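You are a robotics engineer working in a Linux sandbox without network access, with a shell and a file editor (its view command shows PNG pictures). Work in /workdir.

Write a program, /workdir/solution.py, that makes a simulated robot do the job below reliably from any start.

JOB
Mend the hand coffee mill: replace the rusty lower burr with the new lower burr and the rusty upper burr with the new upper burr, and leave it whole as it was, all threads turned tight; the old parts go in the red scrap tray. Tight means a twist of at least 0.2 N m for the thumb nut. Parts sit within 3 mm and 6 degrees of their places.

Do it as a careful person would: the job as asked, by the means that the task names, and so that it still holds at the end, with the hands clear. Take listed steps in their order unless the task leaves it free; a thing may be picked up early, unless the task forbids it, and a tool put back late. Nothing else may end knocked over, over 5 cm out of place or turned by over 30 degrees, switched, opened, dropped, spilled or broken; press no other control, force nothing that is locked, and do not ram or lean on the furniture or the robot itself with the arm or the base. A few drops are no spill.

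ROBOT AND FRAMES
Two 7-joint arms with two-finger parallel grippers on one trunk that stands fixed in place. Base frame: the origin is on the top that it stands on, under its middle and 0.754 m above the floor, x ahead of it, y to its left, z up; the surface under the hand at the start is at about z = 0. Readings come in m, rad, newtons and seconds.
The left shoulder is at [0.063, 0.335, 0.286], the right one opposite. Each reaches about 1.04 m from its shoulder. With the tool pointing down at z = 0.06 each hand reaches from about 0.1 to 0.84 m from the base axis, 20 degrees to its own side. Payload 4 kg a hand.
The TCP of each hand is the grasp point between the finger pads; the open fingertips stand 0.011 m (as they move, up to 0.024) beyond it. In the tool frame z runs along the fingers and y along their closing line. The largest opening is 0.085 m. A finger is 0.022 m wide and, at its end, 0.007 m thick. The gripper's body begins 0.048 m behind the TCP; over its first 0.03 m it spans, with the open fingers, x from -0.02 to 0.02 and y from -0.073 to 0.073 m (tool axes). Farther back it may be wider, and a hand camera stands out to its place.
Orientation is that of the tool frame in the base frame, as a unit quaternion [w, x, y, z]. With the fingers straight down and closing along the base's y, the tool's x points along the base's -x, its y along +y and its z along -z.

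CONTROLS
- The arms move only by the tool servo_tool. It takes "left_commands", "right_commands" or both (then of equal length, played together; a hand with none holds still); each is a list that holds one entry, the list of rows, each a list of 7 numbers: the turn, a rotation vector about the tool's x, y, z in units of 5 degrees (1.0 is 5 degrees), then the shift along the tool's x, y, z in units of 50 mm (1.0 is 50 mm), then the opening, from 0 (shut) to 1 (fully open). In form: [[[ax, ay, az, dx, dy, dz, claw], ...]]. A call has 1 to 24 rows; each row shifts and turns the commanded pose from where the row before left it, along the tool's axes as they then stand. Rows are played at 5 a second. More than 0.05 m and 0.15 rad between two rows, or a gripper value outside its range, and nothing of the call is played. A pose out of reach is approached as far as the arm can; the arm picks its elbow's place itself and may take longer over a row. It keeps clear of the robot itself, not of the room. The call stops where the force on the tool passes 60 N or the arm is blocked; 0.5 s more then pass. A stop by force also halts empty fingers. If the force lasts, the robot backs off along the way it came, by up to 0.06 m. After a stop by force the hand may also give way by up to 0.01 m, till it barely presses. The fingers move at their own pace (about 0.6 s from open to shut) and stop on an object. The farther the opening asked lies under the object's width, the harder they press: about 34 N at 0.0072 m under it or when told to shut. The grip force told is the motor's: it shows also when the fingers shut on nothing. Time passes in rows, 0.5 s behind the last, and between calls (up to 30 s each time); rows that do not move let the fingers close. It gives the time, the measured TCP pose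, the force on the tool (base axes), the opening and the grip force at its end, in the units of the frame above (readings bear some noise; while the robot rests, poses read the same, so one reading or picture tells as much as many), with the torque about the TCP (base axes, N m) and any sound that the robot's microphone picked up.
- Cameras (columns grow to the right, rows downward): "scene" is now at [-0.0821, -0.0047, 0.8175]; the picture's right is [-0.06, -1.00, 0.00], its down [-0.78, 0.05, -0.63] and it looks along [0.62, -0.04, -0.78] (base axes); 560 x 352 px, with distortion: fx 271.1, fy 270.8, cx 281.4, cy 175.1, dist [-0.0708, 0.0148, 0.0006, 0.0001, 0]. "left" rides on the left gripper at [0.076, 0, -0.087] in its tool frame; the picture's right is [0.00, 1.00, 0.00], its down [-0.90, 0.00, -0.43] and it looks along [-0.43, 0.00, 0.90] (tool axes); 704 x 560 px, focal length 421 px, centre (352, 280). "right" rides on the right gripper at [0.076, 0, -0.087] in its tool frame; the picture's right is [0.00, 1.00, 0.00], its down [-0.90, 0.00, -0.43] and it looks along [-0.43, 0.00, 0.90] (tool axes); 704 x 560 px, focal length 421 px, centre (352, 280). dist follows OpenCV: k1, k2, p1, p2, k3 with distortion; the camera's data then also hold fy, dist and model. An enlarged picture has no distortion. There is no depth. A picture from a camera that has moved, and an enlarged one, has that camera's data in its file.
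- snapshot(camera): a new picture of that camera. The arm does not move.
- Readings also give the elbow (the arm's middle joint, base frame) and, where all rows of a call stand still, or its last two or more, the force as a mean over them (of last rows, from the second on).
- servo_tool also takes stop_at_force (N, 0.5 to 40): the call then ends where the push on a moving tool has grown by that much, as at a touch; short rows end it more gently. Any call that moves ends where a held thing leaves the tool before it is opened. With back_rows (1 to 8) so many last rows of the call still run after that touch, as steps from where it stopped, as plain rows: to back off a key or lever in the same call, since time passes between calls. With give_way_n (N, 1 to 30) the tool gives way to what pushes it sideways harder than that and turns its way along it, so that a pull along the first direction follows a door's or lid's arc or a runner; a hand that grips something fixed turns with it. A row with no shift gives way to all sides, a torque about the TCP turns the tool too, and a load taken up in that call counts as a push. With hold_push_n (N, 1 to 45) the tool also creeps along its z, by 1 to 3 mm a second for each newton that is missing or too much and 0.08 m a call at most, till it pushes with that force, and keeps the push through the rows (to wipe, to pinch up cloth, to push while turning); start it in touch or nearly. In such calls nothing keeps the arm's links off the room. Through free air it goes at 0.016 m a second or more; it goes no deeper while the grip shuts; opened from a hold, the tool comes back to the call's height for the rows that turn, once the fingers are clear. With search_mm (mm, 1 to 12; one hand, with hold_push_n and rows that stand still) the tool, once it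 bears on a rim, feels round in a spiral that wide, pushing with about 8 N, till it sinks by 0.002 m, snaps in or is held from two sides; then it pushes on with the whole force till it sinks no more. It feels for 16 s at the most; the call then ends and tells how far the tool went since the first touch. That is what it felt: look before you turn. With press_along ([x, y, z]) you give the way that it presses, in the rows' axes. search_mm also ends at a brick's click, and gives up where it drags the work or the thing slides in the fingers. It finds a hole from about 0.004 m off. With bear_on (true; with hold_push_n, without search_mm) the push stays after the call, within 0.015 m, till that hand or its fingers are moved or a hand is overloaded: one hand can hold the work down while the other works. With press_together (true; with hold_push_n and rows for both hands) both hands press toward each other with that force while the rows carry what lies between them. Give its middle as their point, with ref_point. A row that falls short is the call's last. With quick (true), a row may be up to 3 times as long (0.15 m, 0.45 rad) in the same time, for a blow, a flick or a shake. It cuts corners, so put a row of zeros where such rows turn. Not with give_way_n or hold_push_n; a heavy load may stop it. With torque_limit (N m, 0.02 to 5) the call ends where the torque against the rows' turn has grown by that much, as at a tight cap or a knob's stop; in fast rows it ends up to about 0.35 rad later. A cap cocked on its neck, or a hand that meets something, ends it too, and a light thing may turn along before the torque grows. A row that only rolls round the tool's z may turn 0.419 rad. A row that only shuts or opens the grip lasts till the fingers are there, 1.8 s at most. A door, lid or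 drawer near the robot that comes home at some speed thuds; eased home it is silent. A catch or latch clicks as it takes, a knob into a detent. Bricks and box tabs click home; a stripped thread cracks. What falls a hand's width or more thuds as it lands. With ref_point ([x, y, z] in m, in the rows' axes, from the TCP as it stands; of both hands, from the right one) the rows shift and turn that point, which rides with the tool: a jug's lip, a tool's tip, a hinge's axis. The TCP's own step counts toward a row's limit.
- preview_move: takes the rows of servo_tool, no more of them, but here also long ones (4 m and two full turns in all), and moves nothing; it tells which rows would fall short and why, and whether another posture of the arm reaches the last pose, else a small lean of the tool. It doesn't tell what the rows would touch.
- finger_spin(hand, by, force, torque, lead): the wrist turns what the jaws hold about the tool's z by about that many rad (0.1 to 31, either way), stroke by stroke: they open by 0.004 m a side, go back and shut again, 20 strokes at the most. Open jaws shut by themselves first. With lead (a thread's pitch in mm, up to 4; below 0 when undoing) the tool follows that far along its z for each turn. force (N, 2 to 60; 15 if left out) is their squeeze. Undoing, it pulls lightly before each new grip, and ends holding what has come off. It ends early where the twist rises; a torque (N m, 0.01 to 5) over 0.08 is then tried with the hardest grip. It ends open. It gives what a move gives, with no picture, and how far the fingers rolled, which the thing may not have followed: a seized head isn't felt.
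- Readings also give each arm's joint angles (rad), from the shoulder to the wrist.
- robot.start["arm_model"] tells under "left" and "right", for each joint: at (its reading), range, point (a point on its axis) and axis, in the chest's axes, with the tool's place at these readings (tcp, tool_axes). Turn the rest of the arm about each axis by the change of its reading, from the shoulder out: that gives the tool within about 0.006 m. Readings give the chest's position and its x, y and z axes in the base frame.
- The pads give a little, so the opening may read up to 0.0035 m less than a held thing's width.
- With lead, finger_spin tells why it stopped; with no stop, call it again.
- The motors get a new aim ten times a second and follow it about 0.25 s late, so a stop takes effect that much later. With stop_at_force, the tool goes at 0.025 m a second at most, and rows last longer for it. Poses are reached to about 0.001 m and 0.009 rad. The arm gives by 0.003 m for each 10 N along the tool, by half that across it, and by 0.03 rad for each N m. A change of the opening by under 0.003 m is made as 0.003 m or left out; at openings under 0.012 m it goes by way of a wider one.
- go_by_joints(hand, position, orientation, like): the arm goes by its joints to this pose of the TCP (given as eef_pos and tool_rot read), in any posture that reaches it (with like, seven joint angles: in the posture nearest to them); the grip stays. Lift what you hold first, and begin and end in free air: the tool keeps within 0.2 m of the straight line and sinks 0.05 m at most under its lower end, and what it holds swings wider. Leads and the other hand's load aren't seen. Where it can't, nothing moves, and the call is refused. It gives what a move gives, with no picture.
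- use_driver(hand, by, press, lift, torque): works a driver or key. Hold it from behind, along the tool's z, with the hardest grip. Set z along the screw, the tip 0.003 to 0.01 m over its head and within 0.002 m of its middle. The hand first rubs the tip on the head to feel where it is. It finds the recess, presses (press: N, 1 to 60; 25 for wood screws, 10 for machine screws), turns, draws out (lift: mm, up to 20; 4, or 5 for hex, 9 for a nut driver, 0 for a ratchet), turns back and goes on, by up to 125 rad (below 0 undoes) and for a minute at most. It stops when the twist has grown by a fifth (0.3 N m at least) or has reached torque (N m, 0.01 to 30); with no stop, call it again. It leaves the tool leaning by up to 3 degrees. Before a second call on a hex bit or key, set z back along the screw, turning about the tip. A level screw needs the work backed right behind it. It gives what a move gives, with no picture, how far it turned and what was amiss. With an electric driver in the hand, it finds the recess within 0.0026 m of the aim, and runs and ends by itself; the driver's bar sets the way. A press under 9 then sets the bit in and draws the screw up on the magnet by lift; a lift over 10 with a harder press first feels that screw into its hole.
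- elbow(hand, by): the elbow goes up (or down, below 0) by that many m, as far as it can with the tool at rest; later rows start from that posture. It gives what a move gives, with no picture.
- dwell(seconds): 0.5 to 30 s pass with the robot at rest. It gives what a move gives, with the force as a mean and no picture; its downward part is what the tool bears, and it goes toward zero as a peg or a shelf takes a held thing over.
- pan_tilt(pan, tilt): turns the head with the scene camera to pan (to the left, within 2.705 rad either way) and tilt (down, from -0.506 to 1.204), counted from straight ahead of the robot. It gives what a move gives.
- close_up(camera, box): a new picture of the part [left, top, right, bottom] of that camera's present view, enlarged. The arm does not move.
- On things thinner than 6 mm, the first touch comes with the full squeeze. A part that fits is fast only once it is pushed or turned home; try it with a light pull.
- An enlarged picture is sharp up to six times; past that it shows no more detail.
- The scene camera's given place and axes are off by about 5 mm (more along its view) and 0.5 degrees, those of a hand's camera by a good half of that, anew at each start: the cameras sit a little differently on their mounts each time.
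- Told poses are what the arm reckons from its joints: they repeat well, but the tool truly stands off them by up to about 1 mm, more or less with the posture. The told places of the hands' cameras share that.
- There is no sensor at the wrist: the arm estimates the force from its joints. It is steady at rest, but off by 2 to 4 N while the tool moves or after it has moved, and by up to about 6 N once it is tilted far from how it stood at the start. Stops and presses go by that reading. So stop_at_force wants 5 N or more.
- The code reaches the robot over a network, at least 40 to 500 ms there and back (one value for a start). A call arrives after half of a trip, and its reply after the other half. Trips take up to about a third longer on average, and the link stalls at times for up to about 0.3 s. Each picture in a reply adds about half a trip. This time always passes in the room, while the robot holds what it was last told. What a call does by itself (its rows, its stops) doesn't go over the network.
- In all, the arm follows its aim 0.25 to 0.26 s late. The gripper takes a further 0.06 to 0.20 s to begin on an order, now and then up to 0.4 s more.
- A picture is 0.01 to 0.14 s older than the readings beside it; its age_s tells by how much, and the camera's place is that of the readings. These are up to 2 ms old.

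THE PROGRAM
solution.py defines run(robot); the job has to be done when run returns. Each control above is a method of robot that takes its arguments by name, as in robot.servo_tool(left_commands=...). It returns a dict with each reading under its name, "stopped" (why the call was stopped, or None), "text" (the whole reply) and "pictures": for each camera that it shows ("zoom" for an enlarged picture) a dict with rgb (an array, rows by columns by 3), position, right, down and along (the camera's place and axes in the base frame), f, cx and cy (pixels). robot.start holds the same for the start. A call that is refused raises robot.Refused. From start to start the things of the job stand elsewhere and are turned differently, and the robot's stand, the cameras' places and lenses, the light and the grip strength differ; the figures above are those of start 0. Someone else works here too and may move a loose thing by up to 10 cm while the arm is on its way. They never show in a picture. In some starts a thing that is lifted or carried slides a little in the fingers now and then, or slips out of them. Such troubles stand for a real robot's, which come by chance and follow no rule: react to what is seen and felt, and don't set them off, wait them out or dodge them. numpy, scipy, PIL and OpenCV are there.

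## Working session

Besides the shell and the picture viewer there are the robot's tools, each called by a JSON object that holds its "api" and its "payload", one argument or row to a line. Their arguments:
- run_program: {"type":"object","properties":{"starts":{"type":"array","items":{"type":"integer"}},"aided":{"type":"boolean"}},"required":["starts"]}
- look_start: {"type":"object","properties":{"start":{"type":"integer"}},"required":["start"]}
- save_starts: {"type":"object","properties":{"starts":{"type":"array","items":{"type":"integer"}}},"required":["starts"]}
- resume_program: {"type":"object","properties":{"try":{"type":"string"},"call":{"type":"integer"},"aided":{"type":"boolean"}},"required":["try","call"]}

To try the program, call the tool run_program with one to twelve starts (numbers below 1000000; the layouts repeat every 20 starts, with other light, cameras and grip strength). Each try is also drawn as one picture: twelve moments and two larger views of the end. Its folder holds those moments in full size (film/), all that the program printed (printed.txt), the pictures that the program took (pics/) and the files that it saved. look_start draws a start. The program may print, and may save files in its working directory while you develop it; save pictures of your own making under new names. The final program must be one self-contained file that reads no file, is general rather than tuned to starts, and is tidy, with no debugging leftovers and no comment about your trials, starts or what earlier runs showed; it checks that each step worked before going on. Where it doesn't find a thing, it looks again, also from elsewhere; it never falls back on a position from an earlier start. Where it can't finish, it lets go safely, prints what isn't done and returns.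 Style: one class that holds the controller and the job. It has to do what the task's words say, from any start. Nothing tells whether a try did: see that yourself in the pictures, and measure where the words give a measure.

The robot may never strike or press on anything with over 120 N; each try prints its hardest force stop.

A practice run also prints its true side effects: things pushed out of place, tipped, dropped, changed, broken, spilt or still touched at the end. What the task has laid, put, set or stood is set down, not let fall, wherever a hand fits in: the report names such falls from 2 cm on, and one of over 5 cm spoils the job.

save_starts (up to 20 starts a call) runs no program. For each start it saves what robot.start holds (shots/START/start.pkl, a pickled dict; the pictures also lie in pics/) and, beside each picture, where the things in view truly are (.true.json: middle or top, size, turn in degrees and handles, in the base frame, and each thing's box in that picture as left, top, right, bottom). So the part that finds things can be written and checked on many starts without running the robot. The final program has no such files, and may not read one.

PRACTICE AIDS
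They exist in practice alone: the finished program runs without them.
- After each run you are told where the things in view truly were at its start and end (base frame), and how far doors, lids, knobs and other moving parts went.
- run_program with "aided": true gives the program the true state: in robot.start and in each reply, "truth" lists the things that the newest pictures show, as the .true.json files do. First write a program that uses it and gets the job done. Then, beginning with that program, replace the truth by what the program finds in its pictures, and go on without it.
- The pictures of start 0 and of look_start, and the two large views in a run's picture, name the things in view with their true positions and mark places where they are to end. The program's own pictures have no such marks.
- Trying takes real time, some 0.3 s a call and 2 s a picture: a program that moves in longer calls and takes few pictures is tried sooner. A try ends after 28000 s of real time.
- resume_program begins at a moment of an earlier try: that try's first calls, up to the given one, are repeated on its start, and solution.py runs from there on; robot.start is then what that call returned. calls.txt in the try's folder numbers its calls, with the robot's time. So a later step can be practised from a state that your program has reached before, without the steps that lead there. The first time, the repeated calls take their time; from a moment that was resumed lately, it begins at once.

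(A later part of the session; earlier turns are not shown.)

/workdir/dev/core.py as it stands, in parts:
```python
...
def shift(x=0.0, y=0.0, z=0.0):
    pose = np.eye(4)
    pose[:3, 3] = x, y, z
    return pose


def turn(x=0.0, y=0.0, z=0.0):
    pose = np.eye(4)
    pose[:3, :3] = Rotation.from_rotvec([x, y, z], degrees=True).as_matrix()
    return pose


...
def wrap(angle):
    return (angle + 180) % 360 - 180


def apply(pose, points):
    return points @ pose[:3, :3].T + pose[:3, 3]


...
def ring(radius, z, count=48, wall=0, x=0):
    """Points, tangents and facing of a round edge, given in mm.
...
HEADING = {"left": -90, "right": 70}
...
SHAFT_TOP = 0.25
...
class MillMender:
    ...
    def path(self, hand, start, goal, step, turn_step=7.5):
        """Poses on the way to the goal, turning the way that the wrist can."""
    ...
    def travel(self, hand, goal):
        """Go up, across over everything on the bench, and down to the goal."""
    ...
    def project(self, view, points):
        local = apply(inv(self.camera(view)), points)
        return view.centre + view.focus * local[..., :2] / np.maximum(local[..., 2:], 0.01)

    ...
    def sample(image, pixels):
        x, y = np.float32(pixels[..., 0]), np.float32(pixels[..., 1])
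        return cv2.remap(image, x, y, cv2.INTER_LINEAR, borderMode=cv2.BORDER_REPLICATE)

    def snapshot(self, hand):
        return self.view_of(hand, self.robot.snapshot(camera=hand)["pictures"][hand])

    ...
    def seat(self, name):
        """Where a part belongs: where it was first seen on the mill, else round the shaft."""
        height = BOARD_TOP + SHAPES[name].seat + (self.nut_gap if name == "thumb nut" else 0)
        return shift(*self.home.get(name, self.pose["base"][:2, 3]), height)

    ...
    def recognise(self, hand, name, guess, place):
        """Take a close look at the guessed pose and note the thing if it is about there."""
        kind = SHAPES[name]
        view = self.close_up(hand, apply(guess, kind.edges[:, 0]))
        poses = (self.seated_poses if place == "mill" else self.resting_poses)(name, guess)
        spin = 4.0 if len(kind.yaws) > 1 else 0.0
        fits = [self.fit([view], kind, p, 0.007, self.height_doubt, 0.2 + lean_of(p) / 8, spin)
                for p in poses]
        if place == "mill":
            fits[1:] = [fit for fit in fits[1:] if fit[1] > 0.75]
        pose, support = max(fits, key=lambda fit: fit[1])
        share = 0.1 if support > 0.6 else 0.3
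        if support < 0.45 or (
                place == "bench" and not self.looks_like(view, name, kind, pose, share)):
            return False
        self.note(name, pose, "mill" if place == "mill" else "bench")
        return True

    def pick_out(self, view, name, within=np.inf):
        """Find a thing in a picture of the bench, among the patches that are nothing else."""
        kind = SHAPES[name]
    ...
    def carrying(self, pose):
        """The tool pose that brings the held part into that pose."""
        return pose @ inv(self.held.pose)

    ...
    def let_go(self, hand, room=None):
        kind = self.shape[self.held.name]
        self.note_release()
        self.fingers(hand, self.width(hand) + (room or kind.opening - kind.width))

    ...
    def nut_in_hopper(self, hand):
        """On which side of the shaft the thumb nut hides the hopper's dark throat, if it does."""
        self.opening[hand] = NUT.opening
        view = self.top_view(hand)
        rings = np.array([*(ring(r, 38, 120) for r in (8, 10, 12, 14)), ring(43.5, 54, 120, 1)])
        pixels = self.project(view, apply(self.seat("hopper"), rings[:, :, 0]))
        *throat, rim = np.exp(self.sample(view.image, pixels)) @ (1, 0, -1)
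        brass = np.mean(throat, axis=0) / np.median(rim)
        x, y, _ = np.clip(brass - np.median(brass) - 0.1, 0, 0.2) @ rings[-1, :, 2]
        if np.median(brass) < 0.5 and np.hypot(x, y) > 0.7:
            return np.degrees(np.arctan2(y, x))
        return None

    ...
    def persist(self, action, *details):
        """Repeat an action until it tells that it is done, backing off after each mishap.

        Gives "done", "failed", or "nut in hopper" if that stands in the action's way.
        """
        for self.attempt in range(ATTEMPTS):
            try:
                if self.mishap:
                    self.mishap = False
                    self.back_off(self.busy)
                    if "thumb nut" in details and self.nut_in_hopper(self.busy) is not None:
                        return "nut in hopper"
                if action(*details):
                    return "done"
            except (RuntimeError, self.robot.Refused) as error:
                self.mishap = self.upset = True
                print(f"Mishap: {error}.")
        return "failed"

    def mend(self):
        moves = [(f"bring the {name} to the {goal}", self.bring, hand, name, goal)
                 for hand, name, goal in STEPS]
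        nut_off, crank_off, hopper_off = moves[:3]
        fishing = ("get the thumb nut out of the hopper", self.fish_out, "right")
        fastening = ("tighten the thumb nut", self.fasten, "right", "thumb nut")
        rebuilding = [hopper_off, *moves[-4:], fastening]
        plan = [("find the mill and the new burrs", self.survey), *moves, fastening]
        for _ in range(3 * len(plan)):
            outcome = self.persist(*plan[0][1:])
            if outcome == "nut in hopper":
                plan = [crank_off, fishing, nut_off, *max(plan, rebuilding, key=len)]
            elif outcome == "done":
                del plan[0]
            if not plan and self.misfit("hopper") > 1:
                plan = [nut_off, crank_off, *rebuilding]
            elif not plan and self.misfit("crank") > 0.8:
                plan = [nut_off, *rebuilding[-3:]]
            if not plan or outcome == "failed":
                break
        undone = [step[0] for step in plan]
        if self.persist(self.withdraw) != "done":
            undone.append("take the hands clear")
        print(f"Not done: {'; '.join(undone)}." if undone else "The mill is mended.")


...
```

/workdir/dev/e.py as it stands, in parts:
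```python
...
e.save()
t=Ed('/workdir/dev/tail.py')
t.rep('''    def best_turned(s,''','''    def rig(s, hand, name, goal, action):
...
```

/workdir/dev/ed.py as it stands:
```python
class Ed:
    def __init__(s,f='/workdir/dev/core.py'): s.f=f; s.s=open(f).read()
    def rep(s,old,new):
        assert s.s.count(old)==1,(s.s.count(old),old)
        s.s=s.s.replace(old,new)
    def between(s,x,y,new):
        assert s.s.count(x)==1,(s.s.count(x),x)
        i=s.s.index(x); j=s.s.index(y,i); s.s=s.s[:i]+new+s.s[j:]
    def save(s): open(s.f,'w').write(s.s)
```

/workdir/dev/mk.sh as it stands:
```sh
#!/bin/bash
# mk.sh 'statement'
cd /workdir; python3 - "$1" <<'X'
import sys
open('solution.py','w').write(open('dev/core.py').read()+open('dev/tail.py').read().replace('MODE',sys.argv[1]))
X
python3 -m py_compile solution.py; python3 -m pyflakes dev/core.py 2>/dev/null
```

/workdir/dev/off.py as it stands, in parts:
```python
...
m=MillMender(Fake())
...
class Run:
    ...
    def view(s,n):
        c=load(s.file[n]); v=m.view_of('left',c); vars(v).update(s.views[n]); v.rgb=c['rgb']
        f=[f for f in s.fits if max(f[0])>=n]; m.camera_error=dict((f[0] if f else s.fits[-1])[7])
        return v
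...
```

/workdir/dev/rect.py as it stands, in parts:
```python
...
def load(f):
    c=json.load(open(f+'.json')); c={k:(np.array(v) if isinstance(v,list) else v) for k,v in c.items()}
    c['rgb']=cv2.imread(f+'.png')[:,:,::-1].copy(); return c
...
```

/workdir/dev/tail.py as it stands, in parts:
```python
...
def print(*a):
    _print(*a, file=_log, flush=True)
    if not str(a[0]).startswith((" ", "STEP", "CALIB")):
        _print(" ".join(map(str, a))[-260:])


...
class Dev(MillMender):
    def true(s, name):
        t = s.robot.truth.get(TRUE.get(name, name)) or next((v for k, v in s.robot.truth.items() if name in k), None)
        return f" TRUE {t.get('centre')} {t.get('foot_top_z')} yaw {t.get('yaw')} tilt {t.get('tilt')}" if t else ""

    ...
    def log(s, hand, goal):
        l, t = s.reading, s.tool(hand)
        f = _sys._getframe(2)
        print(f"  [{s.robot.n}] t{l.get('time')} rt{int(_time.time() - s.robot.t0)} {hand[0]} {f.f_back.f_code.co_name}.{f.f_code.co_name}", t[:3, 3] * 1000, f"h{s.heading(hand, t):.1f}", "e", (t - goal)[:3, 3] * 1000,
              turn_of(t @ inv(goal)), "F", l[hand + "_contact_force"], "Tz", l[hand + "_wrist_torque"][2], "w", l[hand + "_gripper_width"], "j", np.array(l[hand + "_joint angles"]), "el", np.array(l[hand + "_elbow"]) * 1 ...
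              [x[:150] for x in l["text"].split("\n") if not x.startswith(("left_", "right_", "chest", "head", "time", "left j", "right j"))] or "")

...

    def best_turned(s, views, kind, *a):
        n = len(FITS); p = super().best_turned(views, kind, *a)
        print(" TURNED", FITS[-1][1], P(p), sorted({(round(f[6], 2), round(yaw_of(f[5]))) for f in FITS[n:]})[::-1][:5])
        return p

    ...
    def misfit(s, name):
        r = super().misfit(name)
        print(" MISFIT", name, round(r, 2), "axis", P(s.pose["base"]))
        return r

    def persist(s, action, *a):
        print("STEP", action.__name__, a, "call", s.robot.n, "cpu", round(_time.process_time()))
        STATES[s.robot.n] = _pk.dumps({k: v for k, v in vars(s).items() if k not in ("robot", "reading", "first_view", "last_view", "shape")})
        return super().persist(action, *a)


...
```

```bash
cd /workdir/dev; python3 - <<'X'
from ed import Ed
e=Ed()
e.between('        for _ in range(3 * len(plan)):','        undone =','''        setbacks = 0
        while plan and setbacks < 4:
            outcome = self.persist(*plan[0][1:])
            if outcome == "failed":
                break
            if outcome == "nut in hopper":
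                plan = [crank_off, fishing, nut_off, *max(plan, rebuilding, key=len)]
            elif plan == [fastening] and self.misfit("hopper") > 1:
                plan = [nut_off, crank_off, *rebuilding]
            elif plan == [fastening] and self.misfit("crank") > 0.8:
                plan = [nut_off, *rebuilding[-3:]]
            else:
                del plan[0]
                continue
            setbacks += 1
''')
e.rep('''                    if "thumb nut" in details and self.nut_in_hopper(self.busy) is not None:
''','''                    astray = "thumb nut" in details and not self.held
                    if astray and self.nut_in_hopper(self.busy) is not None:
''')
e.rep('''                return True
            backward =''','''                return True
            for jostled in ("housing", "hopper"):
                self.home[jostled] = self.seat(jostled)[:2, 3]
            backward =''')
e.save()
e=Ed('/workdir/dev/tail.py')
e.rep('''    def best_turned(s,''','''    drops = ()

    def put(s, hand, name, goal):
        if (name, goal) in s.drops and not s.upset:
            s.drops.remove((name, goal))
            rng = np.random.default_rng(int(s.robot.start["pictures"]["scene"]["rgb"].sum()) + len(s.drops))
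            a, r = rng.uniform(*s.sector[hand]), rng.uniform(*s.reach)
            pose = shift(*s.seat(name)[:2, 3] + r * np.array([np.cos(a), np.sin(a)]), SHAFT_TOP + 0.025) @ turn(z=s.crank_yaw if name == "crank" else HEADING[hand])
            s.travel(hand, s.carrying(pose))
            s.let_go(hand)
            s.snapshot(hand)
            print("DROPPED", name, goal, round(r * 1000), round(np.degrees(a)), s.true(name))
            raise RuntimeError("rig drop")
        return super().put(hand, name, goal)

    def nut_in_hopper(s, hand):
        r = super().nut_in_hopper(hand)
        print("NUT", s.attempt, s.last_view.n, r and round(r), s.true("thumb nut"))
        return r

    def best_turned(s,''')
e.save()
X
python3 - <<'X'
from off import *
S=pickle.load(open('nutset.pkl','rb'))
def test(v,err,base):
    m.camera_error=err; m.pose['base']=base; m.top_view=lambda h:v
    return m.nut_in_hopper('right')
E=[]
for s in S:
    v=s['view']; v.image=np.log(cv2.GaussianBlur(np.float32(v.rgb),(0,0),0.7)+10)
    r=test(v,s['err'],s['base'])
    if (r is None)!=(s['az'] is None): print('WRONG',s['run'],s['n'])
    elif r is not None: E.append(wrap(r-s['az']))
print(np.round(np.sort(np.abs(E))[-8:]))
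for d in sorted(glob.glob('/workdir/runs/022*')):
    r=Run(os.path.basename(d)); k=sorted(k for k in r.states if k!='lies')[1]; st=pickle.loads(r.states[k])
    v=r.view(k)
    print(test(v,st['camera_error'],st['pose']['base']),end=' ')
    rings = np.array([*(ring(r, 38, 120) for r in (8, 10, 12, 14)), ring(43.5, 54, 120, 1)])
    *throat, rim = np.exp(m.sample(v.image, m.project(v, apply(m.seat("hopper"), rings[:, :, 0])))) @ (1, 0, -1)
    print(np.median(np.mean(throat,0)/np.median(rim)).round(2),end='; ')
M=[]
for s in S:
    v=s['view']; m.camera_error=s['err']; m.pose['base']=s['base']
    *throat, rim = np.exp(m.sample(v.image, m.project(v, apply(m.seat("hopper"), rings[:, :, 0])))) @ (1, 0, -1)
    M.append(np.median(np.mean(throat,0)/np.median(rim)))
print(max(M))
X
grep -h CALIB ../runs/022*/log.txt | cut -c1-150
```

```text
[ 9.  9. 10. 10. 15. 16. 29. 38.]
None 1.06; None 1.02; None 1.11; None 1.02; None 1.05; None 1.03; None 1.02; None 1.03; None 1.03; None 1.01; None 1.02; None 1.14; 0.40464784606167037
CALIB right [ 2.5 -0.7  3.4] [0.09, 0.09, -0.01] mill [504.1  20.2  12. ] lean 0.0 yaw -0.0  TRUE [0.505, 0.02, 0.191] [0.164, 0.218] yaw 90.0 tilt 0
CALIB left [-2.   0.3  2.5] [0.04, -0.01, 0.01] mill [504.5  19.4  12. ] lean 0.0 yaw -0.0  TRUE [0.505, 0.02, 0.191] [0.164, 0.218] yaw 90.0 tilt 0
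CALIB right [-0.5 -1.8  2.3] [0.1, -0.08, -0.0] mill [555.2 -29.7  12. ] lean 0.0 yaw -0.0  TRUE [0.555, -0.03, 0.191] [0.164, 0.218] yaw 90.0 tilt 0
CALIB left [-2.2 -1.1 -3.7] [0.02, -0.09, -0.0] mill [555.  -30.1  12. ] lean 0.0 yaw -0.0  TRUE [0.555, -0.03, 0.191] [0.164, 0.218] yaw 90.0 tilt 0
CALIB right [ 0.3 -3.1 -9.8] [0.16, 0.01, -0.0] mill [555.2 -31.   12. ] lean 0.0 yaw -0.0  TRUE [0.555, -0.03, 0.191] [0.164, 0.218] yaw 90.0 tilt 0
CALIB left [-1.6 -1.1  3.1] [-0.04, -0.11, -0.01] mill [555.6 -30.4  12. ] lean 0.0 yaw -0.0  TRUE [0.555, -0.03, 0.191] [0.164, 0.218] yaw 90.0 tilt 
CALIB right [3.2 0.5 0.2] [-0.01, 0.12, 0.0] mill [556.  -30.5  12. ] lean 0.0 yaw -0.0  TRUE [0.555, -0.03, 0.191] [0.164, 0.218] yaw 90.0 tilt 0
CALIB left [-1.5 -0.1 -1.4] [0.17, -0.11, -0.0] mill [554.9 -30.5  12. ] lean 0.0 yaw -0.0  TRUE [0.555, -0.03, 0.191] [0.164, 0.218] yaw 90.0 tilt 0
CALIB right [ 0.8 -1.6 -5.3] [0.19, 0.04, -0.02] mill [504.8  20.2  12. ] lean 0.0 yaw -0.0  TRUE [0.505, 0.02, 0.191] [0.164, 0.218] yaw 90.0 tilt 0
CALIB left [ 0.5 -1.3 -1.4] [0.06, 0.05, 0.0] mill [505.4  20.1  12. ] lean 0.0 yaw -0.0  TRUE [0.505, 0.02, 0.191] [0.164, 0.218] yaw 90.0 tilt 0
CALIB right [ 0.5 -1.9 -3.3] [0.11, 0.06, 0.0] mill [555.2 -29.8  12. ] lean 0.0 yaw -0.0  TRUE [0.555, -0.03, 0.191] [0.164, 0.218] yaw 90.0 tilt 0
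CALIB left [-2.6  4.8 -1.4] [-0.02, -0.01, -0.0] mill [554.8 -30.   12. ] lean 0.0 yaw -0.0  TRUE [0.555, -0.03, 0.191] [0.164, 0.218] yaw 90.0 tilt 0
CALIB right [ 4.5  0.8 -0.3] [0.02, 0.12, 0.0] mill [555.1 -29.8  12. ] lean 0.0 yaw -0.0  TRUE [0.555, -0.03, 0.191] [0.164, 0.218] yaw 90.0 tilt 0
CALIB left [-2.   5.8 -2.4] [-0.17, -0.08, -0.0] mill [555.2 -30.   12. ] lean 0.0 yaw -0.0  TRUE [0.555, -0.03, 0.191] [0.164, 0.218] yaw 90.0 tilt 0
CALIB right [ 4.4 -1.  -2.1] [0.03, 0.14, -0.0] mill [555.3 -29.6  12. ] lean 0.0 yaw -0.0  TRUE [0.555, -0.03, 0.191] [0.164, 0.218] yaw 90.0 tilt 0
CALIB left [-0.7 -1.3  5. ] [0.06, -0.02, 0.0] mill [555.3 -30.1  12. ] lean 0.0 yaw -0.0  TRUE [0.555, -0.03, 0.191] [0.164, 0.218] yaw 90.0 tilt 0
CALIB right [0.9 0.2 1.9] [-0.06, 0.13, -0.0] mill [554.  -29.9  12. ] lean 0.0 yaw -0.0  TRUE [0.555, -0.03, 0.191] [0.164, 0.218] yaw 90.0 tilt 0
CALIB left [-1.3 -1.8 -0. ] [0.08, -0.07, -0.0] mill [554.7 -30.   12. ] lean 0.0 yaw -0.0  TRUE [0.555, -0.03, 0.191] [0.164, 0.218] yaw 90.0 tilt 0
CALIB right [4.  1.1 1.4] [0.02, 0.12, 0.01] mill [555.1 -29.9  12. ] lean 0.0 yaw -0.0  TRUE [0.555, -0.03, 0.191] [0.164, 0.218] yaw 90.0 tilt 0
CALIB left [-3.  -0.1 -3.4] [-0.01, -0.15, -0.01] mill [554.7 -30.2  12. ] lean 0.0 yaw -0.0  TRUE [0.555, -0.03, 0.191] [0.164, 0.218] yaw 90.0 tilt 
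CALIB right [ 2.4 -1.9  2.9] [0.05, 0.06, 0.0] mill [555.   19.5  12. ] lean 0.0 yaw -0.0  TRUE [0.555, 0.02, 0.191] [0.164, 0.218] yaw 90.0 tilt 0
CALIB left [ 2.1 -4.   5.4] [0.11, 0.02, -0.01] mill [555.2  19.4  12. ] lean 0.0 yaw -0.0  TRUE [0.555, 0.02, 0.191] [0.164, 0.218] yaw 90.0 tilt 0
CALIB right [ 2.5 -3.7  3. ] [-0.02, -0.02, 0.02] mill [553.9 -28.9  12. ] lean 0.0 yaw -0.0  TRUE [0.555, -0.03, 0.191] [0.164, 0.218] yaw 90.0 tilt 
CALIB left [-0.7 -0.7  0.7] [0.01, -0.04, -0.0] mill [554.3 -30.3  12. ] lean 0.0 yaw -0.0  TRUE [0.555, -0.03, 0.191] [0.164, 0.218] yaw 90.0 tilt 0
```

```bash
cd /workdir; sed -i 's/if np.median(brass) < 0.5 and/if np.median(brass) < 0.7 and/' dev/core.py; dev/mk.sh 'del STEPS[4:8]; m.drops=[("thumb nut","bench"),("thumb nut","mill")]; m.sector={"right":(2.8,5.2)}; m.reach=(0.012,0.034); m.mend()'
```

```text
(no output)
```

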